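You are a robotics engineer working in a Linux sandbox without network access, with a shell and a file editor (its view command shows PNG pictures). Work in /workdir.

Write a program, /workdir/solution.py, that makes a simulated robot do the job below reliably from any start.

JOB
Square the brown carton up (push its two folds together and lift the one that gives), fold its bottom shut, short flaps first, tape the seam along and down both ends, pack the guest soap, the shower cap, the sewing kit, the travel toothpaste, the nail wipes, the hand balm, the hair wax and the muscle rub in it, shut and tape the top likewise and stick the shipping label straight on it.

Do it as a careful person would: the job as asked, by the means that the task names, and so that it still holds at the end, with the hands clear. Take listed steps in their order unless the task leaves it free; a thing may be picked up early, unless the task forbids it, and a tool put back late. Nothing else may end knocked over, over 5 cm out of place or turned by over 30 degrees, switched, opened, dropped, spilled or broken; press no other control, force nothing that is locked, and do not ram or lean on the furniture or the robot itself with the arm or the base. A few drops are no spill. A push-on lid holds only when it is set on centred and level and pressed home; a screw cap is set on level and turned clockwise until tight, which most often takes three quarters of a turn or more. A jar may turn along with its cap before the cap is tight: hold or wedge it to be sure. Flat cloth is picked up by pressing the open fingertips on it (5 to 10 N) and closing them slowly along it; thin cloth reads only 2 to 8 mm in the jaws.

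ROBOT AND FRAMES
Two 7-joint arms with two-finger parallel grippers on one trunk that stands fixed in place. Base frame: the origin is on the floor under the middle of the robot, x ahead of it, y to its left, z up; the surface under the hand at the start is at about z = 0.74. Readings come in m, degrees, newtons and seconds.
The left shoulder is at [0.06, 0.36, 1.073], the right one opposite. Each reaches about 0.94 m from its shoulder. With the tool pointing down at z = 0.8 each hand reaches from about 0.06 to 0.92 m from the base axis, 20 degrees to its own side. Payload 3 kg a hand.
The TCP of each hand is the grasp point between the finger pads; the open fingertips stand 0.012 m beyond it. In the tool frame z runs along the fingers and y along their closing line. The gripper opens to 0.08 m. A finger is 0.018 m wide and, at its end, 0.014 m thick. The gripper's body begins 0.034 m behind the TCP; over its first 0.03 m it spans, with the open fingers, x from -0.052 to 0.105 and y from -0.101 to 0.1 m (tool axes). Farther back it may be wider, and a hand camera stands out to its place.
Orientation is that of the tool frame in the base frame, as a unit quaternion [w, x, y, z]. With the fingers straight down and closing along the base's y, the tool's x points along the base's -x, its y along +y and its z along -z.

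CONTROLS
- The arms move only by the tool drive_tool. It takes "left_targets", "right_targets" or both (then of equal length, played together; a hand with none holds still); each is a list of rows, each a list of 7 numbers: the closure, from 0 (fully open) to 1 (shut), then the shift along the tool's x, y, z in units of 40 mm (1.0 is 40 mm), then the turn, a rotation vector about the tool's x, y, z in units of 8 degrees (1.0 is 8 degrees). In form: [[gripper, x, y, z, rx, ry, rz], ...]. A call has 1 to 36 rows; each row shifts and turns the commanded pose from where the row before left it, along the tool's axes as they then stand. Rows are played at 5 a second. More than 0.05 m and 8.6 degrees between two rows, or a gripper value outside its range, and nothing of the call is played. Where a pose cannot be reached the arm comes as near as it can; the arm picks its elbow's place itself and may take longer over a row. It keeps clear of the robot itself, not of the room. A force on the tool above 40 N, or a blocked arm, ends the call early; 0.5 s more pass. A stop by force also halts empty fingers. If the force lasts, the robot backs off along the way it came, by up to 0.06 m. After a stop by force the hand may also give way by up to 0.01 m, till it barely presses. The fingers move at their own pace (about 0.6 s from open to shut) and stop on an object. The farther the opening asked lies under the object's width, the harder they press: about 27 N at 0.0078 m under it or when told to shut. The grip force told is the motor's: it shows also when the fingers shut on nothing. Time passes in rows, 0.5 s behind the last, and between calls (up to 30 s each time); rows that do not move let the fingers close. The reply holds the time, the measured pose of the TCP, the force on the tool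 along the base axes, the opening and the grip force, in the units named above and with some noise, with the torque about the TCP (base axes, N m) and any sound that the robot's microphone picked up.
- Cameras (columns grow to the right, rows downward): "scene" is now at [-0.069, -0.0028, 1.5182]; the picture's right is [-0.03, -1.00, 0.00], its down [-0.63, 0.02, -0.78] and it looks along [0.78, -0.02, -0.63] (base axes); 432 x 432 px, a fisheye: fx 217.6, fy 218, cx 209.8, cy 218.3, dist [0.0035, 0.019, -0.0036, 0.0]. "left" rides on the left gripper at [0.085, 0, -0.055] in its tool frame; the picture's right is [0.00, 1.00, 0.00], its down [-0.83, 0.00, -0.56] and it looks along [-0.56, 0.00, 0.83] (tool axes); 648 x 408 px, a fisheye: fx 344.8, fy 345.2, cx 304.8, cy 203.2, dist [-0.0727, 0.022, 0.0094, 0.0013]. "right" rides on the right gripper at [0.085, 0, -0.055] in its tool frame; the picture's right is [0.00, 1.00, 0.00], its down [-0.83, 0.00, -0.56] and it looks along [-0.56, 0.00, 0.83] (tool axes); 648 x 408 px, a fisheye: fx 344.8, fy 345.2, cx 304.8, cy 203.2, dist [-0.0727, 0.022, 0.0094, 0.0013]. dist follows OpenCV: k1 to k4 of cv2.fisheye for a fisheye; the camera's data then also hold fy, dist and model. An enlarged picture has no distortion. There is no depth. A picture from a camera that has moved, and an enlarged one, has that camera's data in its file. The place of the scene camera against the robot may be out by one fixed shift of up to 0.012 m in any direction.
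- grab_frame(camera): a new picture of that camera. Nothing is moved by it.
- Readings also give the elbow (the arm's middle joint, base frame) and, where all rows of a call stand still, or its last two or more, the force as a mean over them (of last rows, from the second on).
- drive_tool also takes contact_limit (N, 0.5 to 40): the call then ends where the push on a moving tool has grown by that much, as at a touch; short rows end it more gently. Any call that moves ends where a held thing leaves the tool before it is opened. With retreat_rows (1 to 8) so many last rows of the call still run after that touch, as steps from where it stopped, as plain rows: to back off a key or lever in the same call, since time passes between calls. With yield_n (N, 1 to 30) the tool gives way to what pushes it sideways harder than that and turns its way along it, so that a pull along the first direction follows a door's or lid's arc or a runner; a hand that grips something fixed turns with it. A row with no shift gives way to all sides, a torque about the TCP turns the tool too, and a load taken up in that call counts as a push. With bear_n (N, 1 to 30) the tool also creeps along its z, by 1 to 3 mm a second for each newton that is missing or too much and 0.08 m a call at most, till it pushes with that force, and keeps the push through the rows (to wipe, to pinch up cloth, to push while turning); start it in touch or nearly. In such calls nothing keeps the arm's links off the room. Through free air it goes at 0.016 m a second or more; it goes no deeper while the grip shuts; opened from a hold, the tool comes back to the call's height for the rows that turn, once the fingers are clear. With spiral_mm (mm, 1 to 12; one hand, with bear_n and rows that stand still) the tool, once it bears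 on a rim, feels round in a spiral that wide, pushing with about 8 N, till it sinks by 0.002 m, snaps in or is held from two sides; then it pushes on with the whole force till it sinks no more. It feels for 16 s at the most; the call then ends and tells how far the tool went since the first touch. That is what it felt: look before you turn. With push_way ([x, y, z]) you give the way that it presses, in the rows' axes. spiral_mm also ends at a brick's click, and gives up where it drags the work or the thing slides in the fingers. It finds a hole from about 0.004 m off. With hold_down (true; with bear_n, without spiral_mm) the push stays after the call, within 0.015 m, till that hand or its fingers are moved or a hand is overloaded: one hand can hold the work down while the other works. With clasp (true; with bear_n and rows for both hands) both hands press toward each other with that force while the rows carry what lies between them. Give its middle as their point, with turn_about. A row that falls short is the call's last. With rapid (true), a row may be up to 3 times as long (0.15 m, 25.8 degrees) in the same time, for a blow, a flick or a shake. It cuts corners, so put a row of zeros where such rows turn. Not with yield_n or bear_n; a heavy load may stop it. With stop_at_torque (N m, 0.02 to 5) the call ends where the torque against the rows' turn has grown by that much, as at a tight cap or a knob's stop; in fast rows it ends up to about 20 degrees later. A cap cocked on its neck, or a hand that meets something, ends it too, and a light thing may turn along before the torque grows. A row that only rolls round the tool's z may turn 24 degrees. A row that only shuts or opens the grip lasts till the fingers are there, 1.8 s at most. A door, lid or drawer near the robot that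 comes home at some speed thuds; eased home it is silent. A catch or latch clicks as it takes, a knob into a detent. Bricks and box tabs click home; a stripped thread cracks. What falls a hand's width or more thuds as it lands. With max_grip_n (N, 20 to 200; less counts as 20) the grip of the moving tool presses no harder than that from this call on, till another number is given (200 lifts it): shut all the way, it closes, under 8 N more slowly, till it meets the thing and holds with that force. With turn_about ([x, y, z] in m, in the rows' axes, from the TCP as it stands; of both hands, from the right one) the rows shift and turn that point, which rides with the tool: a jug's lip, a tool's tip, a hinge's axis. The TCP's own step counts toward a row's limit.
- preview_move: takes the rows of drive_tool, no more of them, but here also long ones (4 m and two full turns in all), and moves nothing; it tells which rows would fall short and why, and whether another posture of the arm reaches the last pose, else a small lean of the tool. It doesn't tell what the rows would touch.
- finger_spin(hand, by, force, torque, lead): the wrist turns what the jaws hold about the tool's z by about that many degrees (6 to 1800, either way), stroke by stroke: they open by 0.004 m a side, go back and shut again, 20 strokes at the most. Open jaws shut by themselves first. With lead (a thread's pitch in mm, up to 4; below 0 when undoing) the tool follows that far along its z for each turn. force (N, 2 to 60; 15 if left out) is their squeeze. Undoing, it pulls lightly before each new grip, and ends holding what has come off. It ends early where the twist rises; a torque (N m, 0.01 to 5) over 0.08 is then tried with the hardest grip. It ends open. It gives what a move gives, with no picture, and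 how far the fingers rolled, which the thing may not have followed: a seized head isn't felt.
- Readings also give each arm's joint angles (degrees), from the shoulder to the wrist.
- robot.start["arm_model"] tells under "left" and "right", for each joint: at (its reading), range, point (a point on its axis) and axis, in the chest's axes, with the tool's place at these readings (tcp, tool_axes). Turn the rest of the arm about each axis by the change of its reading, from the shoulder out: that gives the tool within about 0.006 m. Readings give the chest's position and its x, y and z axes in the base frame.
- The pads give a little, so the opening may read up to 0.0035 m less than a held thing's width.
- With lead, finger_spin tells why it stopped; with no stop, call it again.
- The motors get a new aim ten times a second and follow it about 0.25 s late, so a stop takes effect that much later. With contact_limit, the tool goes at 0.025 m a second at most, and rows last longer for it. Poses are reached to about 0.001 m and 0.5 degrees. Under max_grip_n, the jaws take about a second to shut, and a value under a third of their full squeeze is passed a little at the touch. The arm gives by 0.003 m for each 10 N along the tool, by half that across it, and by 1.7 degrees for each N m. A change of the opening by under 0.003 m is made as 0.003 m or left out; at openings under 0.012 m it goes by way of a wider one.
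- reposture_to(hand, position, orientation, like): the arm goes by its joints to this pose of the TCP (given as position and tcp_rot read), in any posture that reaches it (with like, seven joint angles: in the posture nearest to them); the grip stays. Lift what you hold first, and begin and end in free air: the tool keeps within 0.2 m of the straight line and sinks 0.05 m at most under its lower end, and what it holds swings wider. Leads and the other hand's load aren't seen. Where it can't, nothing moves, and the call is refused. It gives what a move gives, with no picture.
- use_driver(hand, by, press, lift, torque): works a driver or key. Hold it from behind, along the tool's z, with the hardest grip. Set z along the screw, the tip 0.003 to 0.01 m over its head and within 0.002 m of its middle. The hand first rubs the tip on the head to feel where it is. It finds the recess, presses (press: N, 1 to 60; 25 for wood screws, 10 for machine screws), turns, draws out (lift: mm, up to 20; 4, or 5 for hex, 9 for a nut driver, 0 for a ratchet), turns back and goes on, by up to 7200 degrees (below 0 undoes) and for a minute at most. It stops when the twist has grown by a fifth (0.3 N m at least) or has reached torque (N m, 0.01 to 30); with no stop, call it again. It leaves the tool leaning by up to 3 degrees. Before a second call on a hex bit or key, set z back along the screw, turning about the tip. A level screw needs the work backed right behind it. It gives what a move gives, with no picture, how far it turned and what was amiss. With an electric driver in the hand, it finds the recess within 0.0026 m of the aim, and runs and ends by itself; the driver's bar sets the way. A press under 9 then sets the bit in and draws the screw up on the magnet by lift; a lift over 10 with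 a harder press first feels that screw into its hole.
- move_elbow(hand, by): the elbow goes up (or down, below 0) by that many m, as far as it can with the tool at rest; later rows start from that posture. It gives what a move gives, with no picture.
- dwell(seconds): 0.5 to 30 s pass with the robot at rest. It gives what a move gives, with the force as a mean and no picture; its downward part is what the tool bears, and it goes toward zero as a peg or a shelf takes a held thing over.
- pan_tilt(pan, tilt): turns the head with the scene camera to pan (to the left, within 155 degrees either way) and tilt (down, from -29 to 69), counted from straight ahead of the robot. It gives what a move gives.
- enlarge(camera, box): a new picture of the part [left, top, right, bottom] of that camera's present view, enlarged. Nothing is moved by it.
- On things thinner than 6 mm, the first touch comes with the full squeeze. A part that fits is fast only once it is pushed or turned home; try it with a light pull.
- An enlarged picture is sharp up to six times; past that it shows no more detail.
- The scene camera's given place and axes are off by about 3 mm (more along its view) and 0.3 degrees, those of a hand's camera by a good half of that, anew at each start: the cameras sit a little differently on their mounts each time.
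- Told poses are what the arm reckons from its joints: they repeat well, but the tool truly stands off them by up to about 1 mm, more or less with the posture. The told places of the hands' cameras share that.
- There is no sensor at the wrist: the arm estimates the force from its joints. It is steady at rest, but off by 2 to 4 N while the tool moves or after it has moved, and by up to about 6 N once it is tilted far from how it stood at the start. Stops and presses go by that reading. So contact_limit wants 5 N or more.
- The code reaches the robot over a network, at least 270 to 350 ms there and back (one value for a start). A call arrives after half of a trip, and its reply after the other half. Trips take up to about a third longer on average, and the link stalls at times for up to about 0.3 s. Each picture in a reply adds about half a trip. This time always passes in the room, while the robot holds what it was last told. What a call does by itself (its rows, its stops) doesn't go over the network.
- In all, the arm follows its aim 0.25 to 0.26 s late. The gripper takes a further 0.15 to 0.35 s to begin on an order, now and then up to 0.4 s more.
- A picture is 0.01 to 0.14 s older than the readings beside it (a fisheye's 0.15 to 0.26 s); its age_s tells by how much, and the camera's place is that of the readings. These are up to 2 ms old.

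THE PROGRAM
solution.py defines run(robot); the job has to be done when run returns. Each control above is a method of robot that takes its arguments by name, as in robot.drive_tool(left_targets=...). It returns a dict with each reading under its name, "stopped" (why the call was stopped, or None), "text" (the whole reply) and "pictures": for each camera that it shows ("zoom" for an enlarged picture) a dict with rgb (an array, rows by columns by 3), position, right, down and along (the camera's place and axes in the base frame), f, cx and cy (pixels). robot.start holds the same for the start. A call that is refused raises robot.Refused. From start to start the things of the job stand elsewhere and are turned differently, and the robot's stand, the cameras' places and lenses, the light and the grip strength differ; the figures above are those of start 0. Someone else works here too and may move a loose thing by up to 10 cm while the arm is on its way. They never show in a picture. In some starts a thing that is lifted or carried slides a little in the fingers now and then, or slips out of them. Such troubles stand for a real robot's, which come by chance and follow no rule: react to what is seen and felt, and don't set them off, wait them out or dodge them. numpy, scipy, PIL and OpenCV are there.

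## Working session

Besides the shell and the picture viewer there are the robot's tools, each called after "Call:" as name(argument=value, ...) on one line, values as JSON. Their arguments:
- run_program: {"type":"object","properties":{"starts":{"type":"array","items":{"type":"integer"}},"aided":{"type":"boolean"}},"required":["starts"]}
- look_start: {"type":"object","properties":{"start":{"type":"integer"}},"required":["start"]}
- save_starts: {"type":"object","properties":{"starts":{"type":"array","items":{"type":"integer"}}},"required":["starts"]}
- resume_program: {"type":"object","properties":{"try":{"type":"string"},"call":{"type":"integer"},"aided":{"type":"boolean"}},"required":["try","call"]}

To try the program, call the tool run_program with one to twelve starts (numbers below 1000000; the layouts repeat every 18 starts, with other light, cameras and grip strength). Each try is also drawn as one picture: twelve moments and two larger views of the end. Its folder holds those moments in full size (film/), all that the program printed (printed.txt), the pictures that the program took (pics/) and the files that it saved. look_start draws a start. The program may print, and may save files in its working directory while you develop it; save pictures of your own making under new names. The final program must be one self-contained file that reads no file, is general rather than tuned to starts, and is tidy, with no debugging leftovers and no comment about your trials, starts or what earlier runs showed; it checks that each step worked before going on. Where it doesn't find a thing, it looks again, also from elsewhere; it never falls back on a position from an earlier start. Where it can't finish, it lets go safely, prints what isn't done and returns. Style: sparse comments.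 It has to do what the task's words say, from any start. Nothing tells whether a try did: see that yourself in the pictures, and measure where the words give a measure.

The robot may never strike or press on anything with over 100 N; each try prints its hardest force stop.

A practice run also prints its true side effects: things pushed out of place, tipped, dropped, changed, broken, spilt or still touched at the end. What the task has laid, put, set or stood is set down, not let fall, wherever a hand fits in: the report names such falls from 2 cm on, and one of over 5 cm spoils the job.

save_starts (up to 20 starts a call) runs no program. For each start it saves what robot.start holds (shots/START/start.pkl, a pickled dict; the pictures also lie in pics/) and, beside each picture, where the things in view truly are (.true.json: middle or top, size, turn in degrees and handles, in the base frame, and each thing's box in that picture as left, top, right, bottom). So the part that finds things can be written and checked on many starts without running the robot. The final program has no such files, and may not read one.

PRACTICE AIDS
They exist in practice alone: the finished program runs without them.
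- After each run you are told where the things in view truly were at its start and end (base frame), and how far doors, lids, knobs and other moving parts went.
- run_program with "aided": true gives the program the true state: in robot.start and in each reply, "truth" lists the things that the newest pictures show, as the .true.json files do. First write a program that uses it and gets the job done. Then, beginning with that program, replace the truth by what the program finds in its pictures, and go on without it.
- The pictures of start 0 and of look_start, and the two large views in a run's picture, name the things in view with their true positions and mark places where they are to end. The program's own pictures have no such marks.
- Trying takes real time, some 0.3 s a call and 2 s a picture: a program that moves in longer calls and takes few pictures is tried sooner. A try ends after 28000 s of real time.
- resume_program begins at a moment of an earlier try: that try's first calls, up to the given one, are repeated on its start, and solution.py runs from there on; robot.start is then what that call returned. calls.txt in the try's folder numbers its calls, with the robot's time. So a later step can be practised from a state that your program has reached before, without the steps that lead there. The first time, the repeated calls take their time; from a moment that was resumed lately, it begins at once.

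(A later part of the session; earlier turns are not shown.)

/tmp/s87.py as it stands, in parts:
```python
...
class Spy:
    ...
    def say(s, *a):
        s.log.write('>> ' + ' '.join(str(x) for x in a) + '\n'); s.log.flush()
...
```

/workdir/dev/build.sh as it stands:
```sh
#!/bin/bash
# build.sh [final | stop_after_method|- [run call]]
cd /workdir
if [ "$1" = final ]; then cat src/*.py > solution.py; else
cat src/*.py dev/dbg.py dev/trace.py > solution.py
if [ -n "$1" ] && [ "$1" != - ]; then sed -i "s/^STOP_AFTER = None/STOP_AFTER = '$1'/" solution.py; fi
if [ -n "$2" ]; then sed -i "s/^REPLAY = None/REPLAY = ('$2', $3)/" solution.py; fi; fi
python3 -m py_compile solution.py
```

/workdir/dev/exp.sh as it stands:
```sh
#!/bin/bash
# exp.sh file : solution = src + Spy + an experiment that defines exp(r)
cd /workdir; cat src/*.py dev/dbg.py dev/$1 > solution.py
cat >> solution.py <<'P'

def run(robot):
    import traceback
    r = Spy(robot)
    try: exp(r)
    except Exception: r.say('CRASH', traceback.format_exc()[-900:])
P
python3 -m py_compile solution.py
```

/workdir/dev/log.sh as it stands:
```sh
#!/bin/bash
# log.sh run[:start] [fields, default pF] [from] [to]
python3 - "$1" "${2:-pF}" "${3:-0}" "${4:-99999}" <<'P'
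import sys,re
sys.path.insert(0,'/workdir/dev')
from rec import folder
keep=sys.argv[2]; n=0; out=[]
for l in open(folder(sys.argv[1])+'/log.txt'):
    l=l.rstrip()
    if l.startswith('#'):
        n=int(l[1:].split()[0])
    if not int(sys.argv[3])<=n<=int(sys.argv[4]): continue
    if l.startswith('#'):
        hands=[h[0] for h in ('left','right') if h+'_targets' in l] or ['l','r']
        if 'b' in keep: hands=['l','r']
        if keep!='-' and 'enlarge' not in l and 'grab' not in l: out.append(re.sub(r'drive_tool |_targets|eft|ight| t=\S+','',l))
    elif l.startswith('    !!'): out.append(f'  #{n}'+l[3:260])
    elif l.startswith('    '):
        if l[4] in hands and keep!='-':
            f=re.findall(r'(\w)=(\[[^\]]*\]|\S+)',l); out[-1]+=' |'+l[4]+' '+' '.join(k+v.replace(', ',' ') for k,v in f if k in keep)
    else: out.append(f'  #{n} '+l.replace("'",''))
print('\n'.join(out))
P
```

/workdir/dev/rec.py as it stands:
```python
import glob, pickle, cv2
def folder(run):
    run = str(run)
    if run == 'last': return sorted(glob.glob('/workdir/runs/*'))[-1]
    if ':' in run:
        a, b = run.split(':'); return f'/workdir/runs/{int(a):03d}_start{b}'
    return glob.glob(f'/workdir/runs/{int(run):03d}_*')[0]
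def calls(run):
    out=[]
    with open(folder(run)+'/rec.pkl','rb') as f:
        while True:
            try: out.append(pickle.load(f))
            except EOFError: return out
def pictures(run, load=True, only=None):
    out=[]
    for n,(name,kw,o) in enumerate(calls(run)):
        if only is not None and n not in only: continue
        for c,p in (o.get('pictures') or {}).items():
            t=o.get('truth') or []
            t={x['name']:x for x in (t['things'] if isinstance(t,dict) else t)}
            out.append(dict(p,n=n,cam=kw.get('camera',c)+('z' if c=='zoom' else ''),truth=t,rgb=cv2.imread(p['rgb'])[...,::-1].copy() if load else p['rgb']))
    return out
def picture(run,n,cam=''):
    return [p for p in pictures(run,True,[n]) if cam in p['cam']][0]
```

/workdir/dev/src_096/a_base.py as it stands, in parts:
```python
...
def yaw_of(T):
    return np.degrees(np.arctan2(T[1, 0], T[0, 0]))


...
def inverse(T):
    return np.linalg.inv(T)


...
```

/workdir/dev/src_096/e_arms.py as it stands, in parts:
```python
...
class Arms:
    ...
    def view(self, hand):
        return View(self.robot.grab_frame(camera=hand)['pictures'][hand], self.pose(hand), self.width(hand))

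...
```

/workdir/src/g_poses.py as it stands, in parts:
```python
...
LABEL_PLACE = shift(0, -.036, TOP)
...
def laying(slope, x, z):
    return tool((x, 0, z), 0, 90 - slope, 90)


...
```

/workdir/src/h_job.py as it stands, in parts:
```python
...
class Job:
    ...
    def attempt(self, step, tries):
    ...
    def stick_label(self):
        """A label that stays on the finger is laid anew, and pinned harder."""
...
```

Call:
run_program(starts=[140,134,141], aided=true)

```text
start 140: the program ran to its end; ended at 113 s after 41 calls; force stops 0; side effects: none; picture: runs/099_start140/film.png
truly, at the start (base frame, m): brown carton middle [0.662, -0.034, 0.742], turned -84.0 degrees; guest soap middle [0.663, 0.153, 0.753], turned -131.0 degrees; brown carton inside top [0.618, -0.038, 0.818], turned -84.0 degrees; shower cap middle [0.609, 0.262, 0.752], turned 168.0 degrees; sewing kit middle [0.708, 0.286, 0.751], turned -170.0 degrees; travel toothpaste middle [0.856, 0.126, 0.753], turned -102.0 degrees; nail wipes middle [0.943, 0.253, 0.755], turned 122.0 degrees; hand balm middle [0.761, 0.188, 0.758], turned 153.0 degrees; hair wax middle [0.854, 0.035, 0.758], turned -90.0 degrees; muscle rub middle [0.829, 0.35, 0.758], turned 151.0 degrees; shipping label middle [0.678, -0.53, 0.815], turned -75.0 degrees; brown carton back bottom flap middle [0.588, -0.192, 0.751], turned to 0.0 degrees (shut 90.0, open 0.0); red tape gun middle [0.71, -0.35, 0.769], turned 1.0 degrees; brown carton back wall middle [0.677, -0.183, 0.751], turned to 178.0 degrees (shut 90.0, open 0.0); brown carton back top flap middle [0.765, -0.174, 0.751], turned to 0.0 degrees (shut 90.0, open 0.0); label feeder middle [0.703, -0.523, 0.777], turned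 -75.0 degrees
truly, at the end (base frame, m): guest soap middle [0.663, 0.153, 0.753], turned -131.0 degrees; brown carton inside top [0.578, -0.042, 0.818], turned -84.0 degrees; shower cap middle [0.609, 0.262, 0.752], turned 168.0 degrees; sewing kit middle [0.708, 0.286, 0.751], turned -170.0 degrees; travel toothpaste middle [0.856, 0.126, 0.753], turned -102.0 degrees; nail wipes middle [0.943, 0.253, 0.755], turned 122.0 degrees; hand balm middle [0.761, 0.188, 0.758], turned 153.0 degrees; hair wax middle [0.854, 0.035, 0.758], turned -90.0 degrees; muscle rub middle [0.829, 0.35, 0.758], turned 151.0 degrees; shipping label middle [0.678, -0.17, 0.753], turned -85.0 degrees; brown carton left bottom flap middle [0.534, -0.011, 0.748], turned to 0.0 degrees (shut 90.0, open 0.0); brown carton left wall middle [0.619, -0.002, 0.748], turned to 2.0 degrees (shut 90.0, open 0.0); brown carton front bottom flap middle [0.534, -0.046, 0.742], turned to 0.1 degrees (shut 90.0, open 0.0); label feeder middle [0.703, -0.523, 0.777], turned -75.0 degrees; red tape gun middle [0.71, -0.35, 0.769], turned 1.0 degrees; brown carton left top flap middle [0.703, 0.006, 0.748], turned to 0.4 degrees (shut 90.0, open 0.0)
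truly, parts that move: brown carton back bottom flap turns from 90 (shut) to 0 (open) degrees: 0 at the start, 0 to 0.1 on the way, 0.1 at the end; brown carton back wall turns from 90 (shut) to 0 (open) degrees: 178 at the start, 178 to 178 on the way, 178 at the end; brown carton back top flap turns from 90 (shut) to 0 (open) degrees: 0 at the start, 0 to 0.5 on the way, 0.4 at the end; brown carton front bottom flap turns from 90 (shut) to 0 (open) degrees: 0 at the start, 0 to 0.1 on the way, 0.1 at the end; brown carton left wall turns from 90 (shut) to 0 (open) degrees: 2 at the start, 2 to 2 on the way, 2 at the end; brown carton left top flap turns from 90 (shut) to 0 (open) degrees: 0 at the start, 0 to 0.6 on the way, 0.4 at the end; brown carton left bottom flap turns from 90 (shut) to 0 (open) degrees: 0 at the start, 0 to 0 on the way, 0 at the end; brown carton front top flap turns from 90 (shut) to 0 (open) degrees: 0 at the start, -0.1 to 0.1 on the way, -0 at the end

start 134: the program ran to its end; ended at 72 s after 26 calls; force stops 0; side effects: parcel label is still touched; parcel left top is still touched; picture: runs/099_start134/film.png
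truly, at the start (base frame, m): brown carton middle [0.705, 0.035, 0.742], turned -90.0 degrees; guest soap middle [0.718, 0.224, 0.753], turned 69.0 degrees; brown carton inside top [0.66, 0.035, 0.818], turned -90.0 degrees; shower cap middle [0.894, 0.11, 0.752], turned 107.0 degrees; sewing kit middle [0.876, 0.272, 0.751], turned -83.0 degrees; travel toothpaste middle [0.878, -0.061, 0.753], turned -78.0 degrees; nail wipes middle [0.809, 0.408, 0.755], turned -143.0 degrees; hand balm middle [0.583, 0.211, 0.758], turned 81.0 degrees; hair wax middle [0.7, 0.392, 0.758], turned -112.0 degrees; muscle rub middle [0.767, 0.293, 0.758], turned 92.0 degrees; shipping label middle [0.795, -0.455, 0.815], turned -90.0 degrees; brown carton back bottom flap middle [0.616, -0.115, 0.751], turned to 0.0 degrees (shut 90.0, open 0.0); brown carton back wall middle [0.705, -0.115, 0.751], turned to 178.0 degrees (shut 90.0, open 0.0); red tape gun middle [0.719, -0.321, 0.769], turned 2.0 degrees; brown carton back top flap middle [0.794, -0.115, 0.751], turned to 0.0 degrees (shut 90.0, open 0.0); brown carton front bottom flap middle [0.616, 0.035, 0.742], turned to 0.0 degrees (shut 90.0, open 0.0)
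truly, at the end (base frame, m): guest soap middle [0.718, 0.224, 0.753], turned 69.0 degrees; brown carton inside top [0.662, 0.035, 0.818], turned -91.0 degrees; shower cap middle [0.894, 0.11, 0.752], turned 107.0 degrees; sewing kit middle [0.876, 0.272, 0.751], turned -83.0 degrees; travel toothpaste middle [0.878, -0.061, 0.753], turned -78.0 degrees; nail wipes middle [0.809, 0.408, 0.755], turned -143.0 degrees; hand balm middle [0.583, 0.211, 0.758], turned 81.0 degrees; hair wax middle [0.7, 0.392, 0.758], turned -112.0 degrees; muscle rub middle [0.767, 0.293, 0.758], turned 92.0 degrees; shipping label middle [0.701, -0.096, 0.754], turned -86.0 degrees; brown carton back top flap middle [0.793, -0.117, 0.751], turned to 0.0 degrees (shut 90.0, open 0.0); brown carton back wall middle [0.704, -0.115, 0.751], turned to 178.0 degrees (shut 90.0, open 0.0); brown carton right top flap middle [0.788, -0.152, 0.744], turned to 0.1 degrees (shut 90.0, open 0.0); brown carton front top flap middle [0.795, 0.033, 0.742], turned to 0.1 degrees (shut 90.0, open 0.0); brown carton left top flap middle [0.792, 0.068, 0.748], turned to 0.2 degrees (shut 90.0, open 0.0); brown carton left wall middle [0.707, 0.07, 0.748], turned to 2.0 degrees (shut 90.0, open 0.0)
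truly, parts that move: brown carton back bottom flap turns from 90 (shut) to 0 (open) degrees: 0 at the start, 0 to 0 on the way, 0 at the end; brown carton back wall turns from 90 (shut) to 0 (open) degrees: 178 at the start, 178 to 178 on the way, 178 at the end; brown carton back top flap turns from 90 (shut) to 0 (open) degrees: 0 at the start, 0 to 0 on the way, 0 at the end; brown carton front bottom flap turns from 90 (shut) to 0 (open) degrees: 0 at the start, 0 to 0 on the way, 0 at the end; brown carton left bottom flap turns from 90 (shut) to 0 (open) degrees: 0 at the start, 0 to 0 on the way, 0 at the end; brown carton left wall turns from 90 (shut) to 0 (open) degrees: 2 at the start, 2 to 2 on the way, 2 at the end; brown carton left top flap turns from 90 (shut) to 0 (open) degrees: 0 at the start, 0 to 0.4 on the way, 0.2 at the end; brown carton right wall turns from 90 (shut) to 0 (open) degrees: 2 at the start, 2 to 2 on the way, 2 at the end

start 141: the program ran to its end; ended at 60 s after 22 calls; force stops 0; side effects: parcel label is still touched; picture: runs/099_start141/film.png
truly, at the start (base frame, m): brown carton middle [0.705, -0.065, 0.742], turned -90.0 degrees; guest soap middle [0.602, 0.321, 0.753], turned 15.0 degrees; brown carton inside top [0.66, -0.065, 0.818], turned -90.0 degrees; shower cap middle [0.634, 0.139, 0.752], turned -28.0 degrees; sewing kit middle [0.875, 0.023, 0.751], turned -6.0 degrees; travel toothpaste middle [0.794, 0.102, 0.753], turned 138.0 degrees; nail wipes middle [0.844, 0.279, 0.755], turned -67.0 degrees; hand balm middle [0.752, 0.306, 0.758], turned 24.0 degrees; hair wax middle [0.703, 0.209, 0.758], turned -179.0 degrees; muscle rub middle [0.685, 0.286, 0.758], turned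 72.0 degrees; shipping label middle [0.795, -0.555, 0.815], turned -90.0 degrees; brown carton back bottom flap middle [0.616, -0.215, 0.751], turned to 0.0 degrees (shut 90.0, open 0.0); brown carton front bottom flap middle [0.616, -0.065, 0.742], turned to 0.0 degrees (shut 90.0, open 0.0); brown carton left bottom flap middle [0.62, -0.03, 0.748], turned to 0.0 degrees (shut 90.0, open 0.0); brown carton back wall middle [0.705, -0.215, 0.751], turned to 178.0 degrees (shut 90.0, open 0.0); brown carton left wall middle [0.705, -0.03, 0.748], turned to 2.0 degrees (shut 90.0, open 0.0)
truly, at the end (base frame, m): brown carton middle [0.702, -0.065, 0.742], turned -90.0 degrees; guest soap middle [0.602, 0.321, 0.753], turned 15.0 degrees; brown carton inside top [0.657, -0.065, 0.819], turned -90.0 degrees; shower cap middle [0.634, 0.139, 0.752], turned -28.0 degrees; sewing kit middle [0.875, 0.023, 0.751], turned -6.0 degrees; travel toothpaste middle [0.794, 0.102, 0.753], turned 138.0 degrees; nail wipes middle [0.844, 0.279, 0.755], turned -67.0 degrees; hand balm middle [0.752, 0.306, 0.758], turned 24.0 degrees; hair wax middle [0.703, 0.209, 0.758], turned -179.0 degrees; muscle rub middle [0.685, 0.286, 0.758], turned 72.0 degrees; shipping label middle [0.711, -0.2, 0.769], turned -90.0 degrees; brown carton back wall middle [0.702, -0.215, 0.751], turned to 178.0 degrees (shut 90.0, open 0.0); brown carton back bottom flap middle [0.613, -0.215, 0.751], turned to 0.0 degrees (shut 90.0, open 0.0); brown carton front top flap middle [0.791, -0.065, 0.742], turned to 0.0 degrees (shut 90.0, open 0.0); brown carton back top flap middle [0.791, -0.215, 0.751], turned to 0.0 degrees (shut 90.0, open 0.0); brown carton left top flap middle [0.787, -0.03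, 0.749], turned to 0.0 degrees (shut 90.0, open 0.0)
truly, parts that move: brown carton back bottom flap turns from 90 (shut) to 0 (open) degrees: 0 at the start, 0 to 0 on the way, 0 at the end; brown carton front bottom flap turns from 90 (shut) to 0 (open) degrees: 0 at the start, 0 to 0 on the way, 0 at the end; brown carton left bottom flap turns from 90 (shut) to 0 (open) degrees: 0 at the start, 0 to 0 on the way, 0 at the end; brown carton back wall turns from 90 (shut) to 0 (open) degrees: 178 at the start, 178 to 178 on the way, 178 at the end; brown carton left wall turns from 90 (shut) to 0 (open) degrees: 2 at the start, 2 to 2 on the way, 2 at the end; brown carton back top flap turns from 90 (shut) to 0 (open) degrees: 0 at the start, 0 to 0 on the way, 0 at the end; brown carton left top flap turns from 90 (shut) to 0 (open) degrees: 0 at the start, 0 to 0 on the way, 0 at the end; brown carton right wall turns from 90 (shut) to 0 (open) degrees: 2 at the start, 2 to 2 on the way, 2 at the end
```

```bash
cd /workdir; dev/build.sh final; for s in 140 134 141; do dev/log.sh 99:$s - | cut -c1-260; done; dev/log.sh 99:141 pFb 20 30 | cut -c1-150; python3 - <<'E'
import cv2,glob,numpy as np
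rows=[]
for s in (140,134,141):
    fs=[f for f in sorted(glob.glob(f'/workdir/runs/099_start{s}/pics/*_right.png'))][4:8]
    ims=[]
    for f in fs:
        im=cv2.resize(cv2.imread(f),(460,290)); cv2.putText(im,f'{s} '+f.split('/')[-1],(5,20),0,.7,(0,255,255),2); ims.append(im)
    while len(ims)<4: ims.append(np.zeros((290,460,3),np.uint8))
    rows+=[np.hstack(ims)]
cv2.imwrite('/tmp/a.png',np.vstack(rows))
E
```

```text
  #6 >> curl place [ 0.675 -0.171  0.754] 5.6875
  #21 >> fit 0.038 (array([0.034, 0.002]), np.float64(-0.8)) [0.3, -0.2, 4.9] [-2.3, 0.2, 1.7]
  #25 >> fit 0.038 (array([-0.0375, -0.0015]), np.float64(1.3)) [-0.8, -0.8, 9.4] [-2.3, 0.3, 1.3]
  #29 >> fit 0.038 (array([-0.0005,  0.    ]), np.float64(0.7)) [-0.2, 0.2, 9.4] [-2.2, 0.4, 1.9]
  #41 >> fit 0.0 (array([ 0.003 , -0.0018]), np.float64(-0.8)) [-1.7, -0.3, 0.7] [-3.3, 1.6, 0.4]
  #41 >> END
  #6 >> skew place [ 0.702 -0.102  0.754] 0.125
  #21 >> fit 0.038 (array([0.002 , 0.0065]), np.float64(3.7)) [2.0, -1.2, 13.4] [1.7, 3.1, -3.0]
  #26 !! right hand out of reach, approached as far as the arm can: row 13 (row 13: joint 5, 6 at its end (1 is at the shoulder); short by 0.004 m and 5.0 degrees)
  #26 >> CRASH Traceback (most recent call last):
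  #26   File "solution.py", line 1764, in run
  #26   File "solution.py", line 1757, in exp
  #26   File "solution.py", line 1626, in lay_label
  #26   File "solution.py", line 598, in go
  #26 <run_path>.Trouble: a pose is out of reach
  #26 
  #6 >> normal place [ 0.707 -0.202  0.754] 0.125
  #21 >> fit 0.038 (array([-0.0055, -0.0015]), np.float64(0.8)) [-2.4, -1.9, 2.4] [-0.6, 1.0, 0.0]
  #22 !! left hand out of reach, approached as far as the arm can: row 5 (row 5: the arm is stretched; short by 0.016 m and 0.0 degrees)
  #22 >> CRASH Traceback (most recent call last):
  #22   File "solution.py", line 1764, in run
  #22   File "solution.py", line 1757, in exp
  #22   File "solution.py", line 1617, in lay_label
  #22   File "solution.py", line 598, in go
  #22 <run_path>.Trouble: a pose is out of reach
  #22 
#20 r=14 |l p[0.7805 -0.0726 0.8207] F[-0.6 1.0 0.0] |r p[0.668 -0.2016 0.777] F[-2.4 -1.9 2.4]
  #21 >> fit 0.038 (array([-0.0055, -0.0015]), np.float64(0.8)) [-2.4, -1.9, 2.4] [-0.6, 1.0, 0.0]
#22 l=9 |l p[0.7746 -0.1336 0.8065] F[0.2 0.4 -1.5] |r p[0.6683 -0.2014 0.7769] F[-2.3 -2.3 2.1]
  #22 !! left hand out of reach, approached as far as the arm can: row 5 (row 5: the arm is stretched; short by 0.016 m and 0.0 degrees)
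  #22 >> CRASH Traceback (most recent call last):
  #22   File "solution.py", line 1764, in run
  #22   File "solution.py", line 1757, in exp
  #22   File "solution.py", line 1617, in lay_label
  #22   File "solution.py", line 598, in go |r 
  #22 <run_path>.Trouble: a pose is out of reach
  #22 
```

View /tmp/a.png

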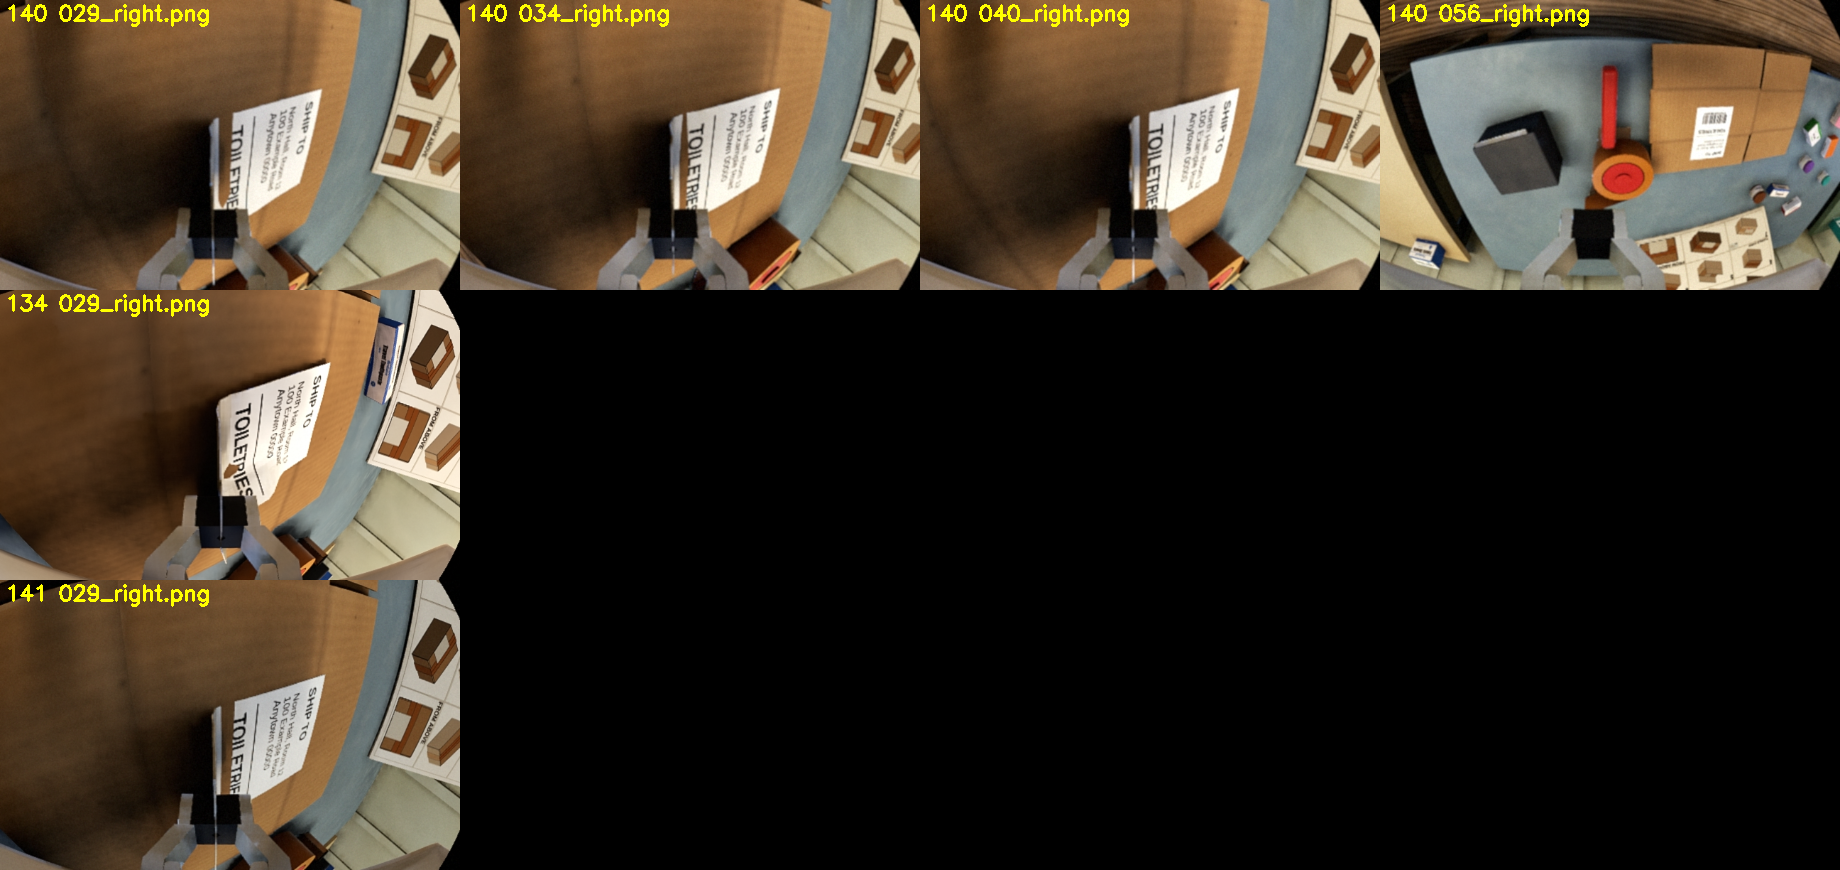

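```bash
cd /workdir; cat > dev/x19.py <<'E'
def exp(r):
    j=Job(r); a=j.arms
    G=globals(); f0=G['find_laid_label']; go0=Arms.go
    def go(self,*p,**o):
        if self.now['t']>600: raise SystemError('time')
        return go0(self,*p,**o)
    Arms.go=go
    def found(views,p,held=0.):
        out=f0(views,p,held)
        r.say('fit',held,None if out is None else ((inverse(p)@out)[:2,3].round(4).tolist(),round(yaw_of(inverse(p)@out),1)),a.now['right_force'],a.now['left_force']); return out
    G['find_laid_label']=found
    for step,n in ((j.survey,2),(j.make_room,6),(j.square_up,3),(j.stand_up,3),(j.fold_short_bottom,3),(j.straighten,3),(j.fold_long_bottom,3),(j.shut_bottom,4)):
        j.attempt(step,n)
    r.say('carton',j.carton[:3,3].round(3),yaw_of(j.carton),a.now['t'])
    new=j.lower_label; first=[1]
    def lower():
        place=j.carton@LABEL_PLACE
        def lay(*steps,**o): a.go(right=[place@laying(*s) for s in steps],**o)
        if first:
            first.clear()
            lay((35,-.011,.085),(35,-.014,.072),(42,-.026,.056),(50,-.035,.038),(58,-.038,.022),speed=.04,spin=15,rest=1)
            r.say('old path'); found([a.view('right')],place,.038)
            lay((50,-.035,.038),(42,-.026,.056),(35,-.014,.072),(35,-.011,.11),speed=.04,spin=15)
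        return new()
    j.lower_label=lower
    j.stick_label()
    r.say('END',j.carton[:3,3].round(3),yaw_of(j.carton))
E
dev/exp.sh x19.py
```

```text
(no output)
```

Call:
run_program(starts=[140,134,116,143], aided=true)

```text
start 140: the program ran to its end; ended at 539 s after 237 calls; force stops 0; side effects: none; picture: runs/100_start140/film.png
truly, at the start (base frame, m): brown carton middle [0.662, -0.034, 0.742], turned -84.0 degrees; guest soap middle [0.663, 0.153, 0.753], turned -131.0 degrees; brown carton inside top [0.618, -0.038, 0.818], turned -84.0 degrees; shower cap middle [0.609, 0.262, 0.752], turned 168.0 degrees; sewing kit middle [0.708, 0.286, 0.751], turned -170.0 degrees; travel toothpaste middle [0.856, 0.126, 0.753], turned -102.0 degrees; nail wipes middle [0.943, 0.253, 0.755], turned 122.0 degrees; hand balm middle [0.761, 0.188, 0.758], turned 153.0 degrees; hair wax middle [0.854, 0.035, 0.758], turned -90.0 degrees; muscle rub middle [0.829, 0.35, 0.758], turned 151.0 degrees; shipping label middle [0.678, -0.53, 0.815], turned -75.0 degrees; brown carton back bottom flap middle [0.588, -0.192, 0.751], turned to 0.0 degrees (shut 90.0, open 0.0); red tape gun middle [0.71, -0.35, 0.769], turned 1.0 degrees; brown carton back wall middle [0.677, -0.183, 0.751], turned to 178.0 degrees (shut 90.0, open 0.0); brown carton back top flap middle [0.765, -0.174, 0.751], turned to 0.0 degrees (shut 90.0, open 0.0); label feeder middle [0.703, -0.523, 0.777], turned -75.0 degrees
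truly, at the end (base frame, m): brown carton middle [0.676, 0.094, 0.866], turned -174.0 degrees; guest soap middle [0.663, 0.375, 0.753], turned -120.0 degrees; brown carton inside top [0.684, 0.018, 0.911], turned -174.0 degrees; shower cap middle [0.599, 0.288, 0.752], turned 150.0 degrees; sewing kit middle [0.708, 0.286, 0.751], turned -170.0 degrees; travel toothpaste middle [0.812, 0.451, 0.753], turned -90.0 degrees; nail wipes middle [0.712, 0.463, 0.755], turned 150.0 degrees; hand balm middle [0.786, 0.239, 0.758], turned 165.0 degrees; hair wax middle [0.748, 0.374, 0.758], turned -75.0 degrees; muscle rub middle [0.829, 0.35, 0.758], turned 151.0 degrees; shipping label middle [0.651, -0.032, 0.919], turned -86.0 degrees; brown carton front bottom flap middle [0.68, 0.056, 0.917], turned to 90.2 degrees (shut 90.0, open 0.0); brown carton right bottom flap middle [0.608, 0.008, 0.913], turned to 90.0 degrees (shut 90.0, open 0.0); brown carton back bottom flap middle [0.683, -0.021, 0.917], turned to 90.3 degrees (shut 90.0, open 0.0); brown carton right wall middle [0.57, 0.005, 0.866], turned to 88.0 degrees (shut 90.0, open 0.0); brown carton back wall middle [0.687, -0.059, 0.866], turned to 92.0 degrees (shut 90.0, open 0.0)
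truly, parts that move: brown carton back bottom flap turns from 90 (shut) to 0 (open) degrees: 0 at the start, 0 to 90.3 on the way, 90.3 at the end; brown carton back wall turns from 90 (shut) to 0 (open) degrees: 178 at the start, 45 to 178 on the way, 92 at the end; brown carton back top flap turns from 90 (shut) to 0 (open) degrees: 0 at the start, 0 to 0 on the way, 0 at the end; brown carton front bottom flap turns from 90 (shut) to 0 (open) degrees: 0 at the start, -0.6 to 90.3 on the way, 90.2 at the end; brown carton left wall turns from 90 (shut) to 0 (open) degrees: 2 at the start, 2 to 135 on the way, 88 at the end; brown carton left top flap turns from 90 (shut) to 0 (open) degrees: 0 at the start, 0 to 0 on the way, 0 at the end; brown carton left bottom flap turns from 90 (shut) to 0 (open) degrees: 0 at the start, 0 to 162.5 on the way, 90 at the end; brown carton front top flap turns from 90 (shut) to 0 (open) degrees: 0 at the start, 0 to 1.1 on the way, 1.1 at the end

start 134: the program ran to its end; ended at 531 s after 225 calls; force stops 0; side effects: parcel label is still touched; parcel back bottom is still touched; parcel front bottom is still touched; picture: runs/100_start134/film.png
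truly, at the start (base frame, m): brown carton middle [0.705, 0.035, 0.742], turned -90.0 degrees; guest soap middle [0.718, 0.224, 0.753], turned 69.0 degrees; brown carton inside top [0.66, 0.035, 0.818], turned -90.0 degrees; shower cap middle [0.894, 0.11, 0.752], turned 107.0 degrees; sewing kit middle [0.876, 0.272, 0.751], turned -83.0 degrees; travel toothpaste middle [0.878, -0.061, 0.753], turned -78.0 degrees; nail wipes middle [0.809, 0.408, 0.755], turned -143.0 degrees; hand balm middle [0.583, 0.211, 0.758], turned 81.0 degrees; hair wax middle [0.7, 0.392, 0.758], turned -112.0 degrees; muscle rub middle [0.767, 0.293, 0.758], turned 92.0 degrees; shipping label middle [0.795, -0.455, 0.815], turned -90.0 degrees; brown carton back bottom flap middle [0.616, -0.115, 0.751], turned to 0.0 degrees (shut 90.0, open 0.0); brown carton back wall middle [0.705, -0.115, 0.751], turned to 178.0 degrees (shut 90.0, open 0.0); red tape gun middle [0.719, -0.321, 0.769], turned 2.0 degrees; brown carton back top flap middle [0.794, -0.115, 0.751], turned to 0.0 degrees (shut 90.0, open 0.0); brown carton front bottom flap middle [0.616, 0.035, 0.742], turned to 0.0 degrees (shut 90.0, open 0.0)
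truly, at the end (base frame, m): brown carton middle [0.693, 0.093, 0.866], turned -172.0 degrees; guest soap middle [0.599, 0.309, 0.753], turned 60.0 degrees; brown carton inside top [0.704, 0.017, 0.911], turned -172.0 degrees; shower cap middle [0.774, 0.487, 0.752], turned 121.0 degrees; sewing kit middle [0.841, 0.237, 0.751], turned -90.0 degrees; travel toothpaste middle [0.665, -0.524, 0.753], turned -150.0 degrees; nail wipes middle [0.809, 0.408, 0.755], turned -143.0 degrees; hand balm middle [0.687, 0.311, 0.758], turned 80.0 degrees; hair wax middle [0.7, 0.392, 0.758], turned -112.0 degrees; muscle rub middle [0.767, 0.293, 0.758], turned 92.0 degrees; shipping label middle [0.563, -0.201, 1.001], turned -79.0 degrees; brown carton front bottom flap middle [0.699, 0.056, 0.917], turned to 90.3 degrees (shut 90.0, open 0.0); brown carton back bottom flap middle [0.704, -0.022, 0.917], turned to 90.1 degrees (shut 90.0, open 0.0); brown carton right bottom flap middle [0.628, 0.005, 0.913], turned to 90.0 degrees (shut 90.0, open 0.0); brown carton back wall middle [0.709, -0.059, 0.866], turned to 92.6 degrees (shut 90.0, open 0.0); brown carton left wall middle [0.812, 0.033, 0.866], turned to 87.4 degrees (shut 90.0, open 0.0)
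truly, parts that move: brown carton back bottom flap turns from 90 (shut) to 0 (open) degrees: 0 at the start, 0 to 90.3 on the way, 90.1 at the end; brown carton back wall turns from 90 (shut) to 0 (open) degrees: 178 at the start, 45 to 178 on the way, 92.6 at the end; brown carton back top flap turns from 90 (shut) to 0 (open) degrees: 0 at the start, 0 to 0 on the way, 0 at the end; brown carton front bottom flap turns from 90 (shut) to 0 (open) degrees: 0 at the start, -0.2 to 90.3 on the way, 90.3 at the end; brown carton left bottom flap turns from 90 (shut) to 0 (open) degrees: 0 at the start, 0 to 167.4 on the way, 90 at the end; brown carton left wall turns from 90 (shut) to 0 (open) degrees: 2 at the start, 2 to 135 on the way, 87.4 at the end; brown carton left top flap turns from 90 (shut) to 0 (open) degrees: 0 at the start, 0 to 0 on the way, 0 at the end; brown carton front top flap turns from 90 (shut) to 0 (open) degrees: 0 at the start, 0 to 1.1 on the way, 0.8 at the end

start 116: the program ran to its end; ended at 497 s after 206 calls; force stops 0; side effects: parcel label is still touched; parcel front bottom is still touched; picture: runs/100_start116/film.png
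truly, at the start (base frame, m): brown carton middle [0.705, 0.035, 0.742], turned -90.0 degrees; guest soap middle [0.718, 0.224, 0.753], turned 69.0 degrees; brown carton inside top [0.66, 0.035, 0.818], turned -90.0 degrees; shower cap middle [0.894, 0.11, 0.752], turned 107.0 degrees; sewing kit middle [0.876, 0.272, 0.751], turned -83.0 degrees; travel toothpaste middle [0.878, -0.061, 0.753], turned -78.0 degrees; nail wipes middle [0.809, 0.408, 0.755], turned -143.0 degrees; hand balm middle [0.583, 0.211, 0.758], turned 81.0 degrees; hair wax middle [0.7, 0.392, 0.758], turned -112.0 degrees; muscle rub middle [0.767, 0.293, 0.758], turned 92.0 degrees; shipping label middle [0.795, -0.455, 0.815], turned -90.0 degrees; brown carton back bottom flap middle [0.616, -0.115, 0.751], turned to 0.0 degrees (shut 90.0, open 0.0); brown carton back wall middle [0.705, -0.115, 0.751], turned to 178.0 degrees (shut 90.0, open 0.0); red tape gun middle [0.719, -0.321, 0.769], turned 2.0 degrees; brown carton front bottom flap middle [0.616, 0.035, 0.742], turned to 0.0 degrees (shut 90.0, open 0.0); brown carton back top flap middle [0.794, -0.115, 0.751], turned to 0.0 degrees (shut 90.0, open 0.0)
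truly, at the end (base frame, m): brown carton middle [0.67, 0.062, 0.866], turned 168.0 degrees; guest soap middle [0.575, 0.375, 0.753], turned 90.0 degrees; brown carton inside top [0.654, -0.013, 0.911], turned 168.0 degrees; shower cap middle [0.75, 0.475, 0.752], turned 120.0 degrees; sewing kit middle [0.841, 0.237, 0.751], turned -90.0 degrees; travel toothpaste middle [0.664, -0.523, 0.753], turned -150.0 degrees; nail wipes middle [0.809, 0.408, 0.755], turned -143.0 degrees; hand balm middle [0.65, 0.325, 0.758], turned 105.0 degrees; hair wax middle [0.7, 0.392, 0.758], turned -112.0 degrees; muscle rub middle [0.767, 0.293, 0.758], turned 92.0 degrees; shipping label middle [0.642, -0.008, 0.922], turned -68.0 degrees; brown carton front bottom flap middle [0.662, 0.025, 0.917], turned to 90.2 degrees (shut 90.0, open 0.0); brown carton back bottom flap middle [0.64, -0.05, 0.917], turned to 90.1 degrees (shut 90.0, open 0.0); brown carton right bottom flap middle [0.579, 0.001, 0.913], turned to 89.9 degrees (shut 90.0, open 0.0); brown carton front top flap middle [0.67, 0.061, 0.778], turned to 0.5 degrees (shut 90.0, open 0.0); brown carton back wall middle [0.632, -0.087, 0.866], turned to 92.6 degrees (shut 90.0, open 0.0)
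truly, parts that move: brown carton back bottom flap turns from 90 (shut) to 0 (open) degrees: 0 at the start, 0 to 90.3 on the way, 90.1 at the end; brown carton back wall turns from 90 (shut) to 0 (open) degrees: 178 at the start, 45 to 178 on the way, 92.6 at the end; brown carton front bottom flap turns from 90 (shut) to 0 (open) degrees: 0 at the start, -0.5 to 90.3 on the way, 90.2 at the end; brown carton back top flap turns from 90 (shut) to 0 (open) degrees: 0 at the start, 0 to 0 on the way, 0 at the end; brown carton left bottom flap turns from 90 (shut) to 0 (open) degrees: 0 at the start, 0 to 165.9 on the way, 89.9 at the end; brown carton left wall turns from 90 (shut) to 0 (open) degrees: 2 at the start, 2 to 135 on the way, 87.4 at the end; brown carton left top flap turns from 90 (shut) to 0 (open) degrees: 0 at the start, 0 to 0 on the way, 0 at the end; brown carton front top flap turns from 90 (shut) to 0 (open) degrees: 0 at the start, 0 to 1.9 on the way, 0.5 at the end

start 143: the program ran to its end; ended at 498 s after 248 calls; force stops 0; side effects: none; picture: runs/100_start143/film.png
truly, at the start (base frame, m): brown carton middle [0.705, 0.035, 0.742], turned -90.0 degrees; guest soap middle [0.786, 0.293, 0.753], turned 46.0 degrees; brown carton inside top [0.66, 0.035, 0.818], turned -90.0 degrees; shower cap middle [0.806, 0.185, 0.752], turned -95.0 degrees; sewing kit middle [0.642, 0.292, 0.751], turned -176.0 degrees; travel toothpaste middle [0.894, 0.299, 0.753], turned -99.0 degrees; nail wipes middle [0.886, 0.202, 0.755], turned 52.0 degrees; hand balm middle [0.763, 0.405, 0.758], turned -5.0 degrees; hair wax middle [0.552, 0.387, 0.758], turned 160.0 degrees; muscle rub middle [0.693, 0.42, 0.758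], turned 9.0 degrees; shipping label middle [0.795, -0.455, 0.815], turned -90.0 degrees; brown carton back bottom flap middle [0.616, -0.115, 0.751], turned to 0.0 degrees (shut 90.0, open 0.0); brown carton front bottom flap middle [0.616, 0.035, 0.742], turned to 0.0 degrees (shut 90.0, open 0.0); brown carton left bottom flap middle [0.62, 0.07, 0.748], turned to 0.0 degrees (shut 90.0, open 0.0); brown carton back wall middle [0.705, -0.115, 0.751], turned to 178.0 degrees (shut 90.0, open 0.0); brown carton left wall middle [0.705, 0.07, 0.748], turned to 2.0 degrees (shut 90.0, open 0.0)
truly, at the end (base frame, m): brown carton middle [0.647, 0.094, 0.866], turned -180.0 degrees; guest soap middle [0.786, 0.293, 0.753], turned 46.0 degrees; brown carton inside top [0.647, 0.017, 0.911], turned -180.0 degrees; shower cap middle [0.837, 0.449, 0.752], turned -90.0 degrees; sewing kit middle [0.601, 0.313, 0.751], turned 180.0 degrees; travel toothpaste middle [0.855, 0.301, 0.753], turned -117.0 degrees; nail wipes middle [0.813, 0.212, 0.755], turned 30.0 degrees; hand balm middle [0.763, 0.405, 0.758], turned -5.0 degrees; hair wax middle [0.552, 0.387, 0.758], turned 160.0 degrees; muscle rub middle [0.693, 0.42, 0.758], turned 9.0 degrees; shipping label middle [0.795, -0.455, 0.815], turned -90.0 degrees; brown carton right bottom flap middle [0.57, 0.015, 0.913], turned to 89.8 degrees (shut 90.0, open 0.0); brown carton front bottom flap middle [0.647, 0.063, 0.94], turned to 53.3 degrees (shut 90.0, open 0.0); brown carton back bottom flap middle [0.641, -0.029, 0.94], turned to 53.3 degrees (shut 90.0, open 0.0); brown carton right wall middle [0.532, 0.017, 0.866], turned to 87.4 degrees (shut 90.0, open 0.0); brown carton left bottom flap middle [0.718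, 0.019, 0.913], turned to 89.7 degrees (shut 90.0, open 0.0)
truly, parts that move: brown carton back bottom flap turns from 90 (shut) to 0 (open) degrees: 0 at the start, 0 to 90.3 on the way, 53.3 at the end; brown carton front bottom flap turns from 90 (shut) to 0 (open) degrees: 0 at the start, -0.6 to 90.3 on the way, 53.3 at the end; brown carton left bottom flap turns from 90 (shut) to 0 (open) degrees: 0 at the start, 0 to 162.4 on the way, 89.7 at the end; brown carton back wall turns from 90 (shut) to 0 (open) degrees: 178 at the start, 45 to 178 on the way, 92.6 at the end; brown carton left wall turns from 90 (shut) to 0 (open) degrees: 2 at the start, 2 to 135 on the way, 87.4 at the end; brown carton back top flap turns from 90 (shut) to 0 (open) degrees: 0 at the start, 0 to 1.2 on the way, 1.2 at the end; brown carton left top flap turns from 90 (shut) to 0 (open) degrees: 0 at the start, 0 to 0 on the way, 0 at the end; brown carton front top flap turns from 90 (shut) to 0 (open) degrees: 0 at the start, 0 to 0 on the way, 0 at the end
```

```bash
cd /workdir; dev/build.sh final; for s in 140 134 116 143; do echo == $s; dev/log.sh 100:$s - | tail -n 16 | cut -c1-220; done; python3 - <<'E'
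import cv2,glob,numpy as np
rows=[]
for s in (140,134,116,143):
    fs=[f for f in sorted(glob.glob(f'/workdir/runs/100_start{s}/pics/*_right.png'))][-4:]
    ims=[]
    for f in fs:
        im=cv2.resize(cv2.imread(f),(460,290)); cv2.putText(im,f'{s} '+f.split('/')[-1],(5,20),0,.7,(0,255,255),2); ims.append(im)
    while len(ims)<4: ims.append(np.zeros((290,460,3),np.uint8))
    rows+=[np.hstack(ims)]
cv2.imwrite('/tmp/a.png',np.vstack(rows))
E
```

```text
== 140
  #162 !! heard: rip
  #163 !! heard: rip
  #165 !! heard: rip
  #168 !! heard: rip, rip, rip, rip, rip
  #170 !! heard: rip
  #173 !! heard: rip
  #174 !! heard: rip
  #178 !! heard: snap
  #191 >> carton [0.65  0.003 0.866] 2.875 422.6
  #194 >> fit 0.0 None [-1.0, 0.7, 1.5] [-0.7, 0.3, 0.0]
  #207 >> old path
  #208 >> fit 0.038 ([-0.0045, 0.0013], np.float64(1.3)) [2.7, 1.2, 11.0] [-2.2, 0.4, 1.8]
  #212 >> fit 0.038 ([-0.0035, 0.0008], np.float64(1.9)) [2.8, 0.7, 10.4] [-2.0, 1.3, 1.0]
  #223 >> fit 0.0 ([-0.0385, -0.013], np.float64(-2.2)) [0.3, -0.1, 1.2] [-1.3, 1.4, 2.4]
  #237 >> fit 0.0 ([-0.04, -0.0128], np.float64(-1.5)) [-0.6, -0.1, 1.9] [-2.8, 0.1, -1.0]
  #237 >> END [0.685 0.016 0.866] 5.625
== 134
  #194 >> fit 0.0 None [-0.5, 0.5, 0.6] [1.9, -0.7, -0.9]
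  #207 >> old path
  #208 >> fit 0.038 ([0.004, 0.0002], np.float64(2.1)) [4.0, -0.3, 14.1] [1.0, 0.9, 0.2]
  #212 >> fit 0.038 ([0.0125, 0.001], np.float64(-0.4)) [3.4, 0.8, 14.8] [0.3, 0.7, -0.8]
  #216 >> fit 0.038 ([-0.0185, -0.0005], np.float64(-12.0)) [0.6, 0.0, 1.7] [1.9, 1.8, -1.2]
  #220 >> fit 0.038 ([0.016, -0.002], np.float64(9.0)) [2.2, 0.6, 12.4] [2.0, 2.5, -0.8]
  #225 !! right hand out of reach, approached as far as the arm can: row 6 (row 6: joint 7 at its end (1 is at the shoulder); short by 0.012 m and 1.0 degrees)
  #225 >> CRASH Traceback (most recent call last):
  #225   File "solution.py", line 1775, in run
  #225   File "solution.py", line 1769, in exp
  #225   File "solution.py", line 1641, in stick_label
  #225   File "solution.py", line 1626, in lay_label
  #225   File "solution.py", line 1749, in go
  #225   File "solution.py", line 598, in go
  #225 <run_path>.Trouble: a pose is out of reach
  #225 
== 116
  #175 >> fit 0.0 None [-0.6, 0.2, 2.0] [0.1, 0.4, -0.4]
  #188 >> old path
  #189 >> fit 0.038 ([0.0022, -0.0003], np.float64(1.5)) [5.7, -0.9, 11.4] [2.6, -0.1, 0.3]
  #193 >> fit 0.038 ([0.011, 0.002], np.float64(-6.0)) [5.0, -0.2, 12.2] [2.4, 1.0, -0.7]
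  #197 >> fit 0.038 ([-0.0095, -0.0135], np.float64(-16.5)) [3.1, 0.6, 14.3] [1.8, 0.9, -1.3]
  #201 >> fit 0.038 ([0.0082, 0.0145], np.float64(21.4)) [4.5, -0.4, 14.6] [1.5, 1.2, -1.9]
  #206 !! right hand out of reach, approached as far as the arm can: row 4 (row 4: joint 7 at its end (1 is at the shoulder); short by 0.036 m and 1.0 degrees)
  #206 >> CRASH Traceback (most recent call last):
  #206   File "solution.py", line 1775, in run
  #206   File "solution.py", line 1769, in exp
  #206   File "solution.py", line 1641, in stick_label
  #206   File "solution.py", line 1626, in lay_label
  #206   File "solution.py", line 1749, in go
  #206   File "solution.py", line 598, in go
  #206 <run_path>.Trouble: a pose is out of reach
  #206 
== 143
  #145 !! heard: thud | stopped in row 19 (right hand): the held thing left the tool; the commanded pose is now the measured one
  #248 >> CRASH Traceback (most recent call last):
  #248   File "solution.py", line 1775, in run
  #248   File "solution.py", line 1756, in exp
  #248   File "solution.py", line 921, in attempt
  #248   File "solution.py", line 1353, in shut_bottom
  #248   File "solution.py", line 1489, in tape
  #248   File "solution.py", line 1443, in take_gun
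  #248   File "solution.py", line 1436, in look_at_gun
  #248   File "solution.py", line 874, in require
  #248 <run_path>.Trouble: the tape gun is not where it was
  #248 
```

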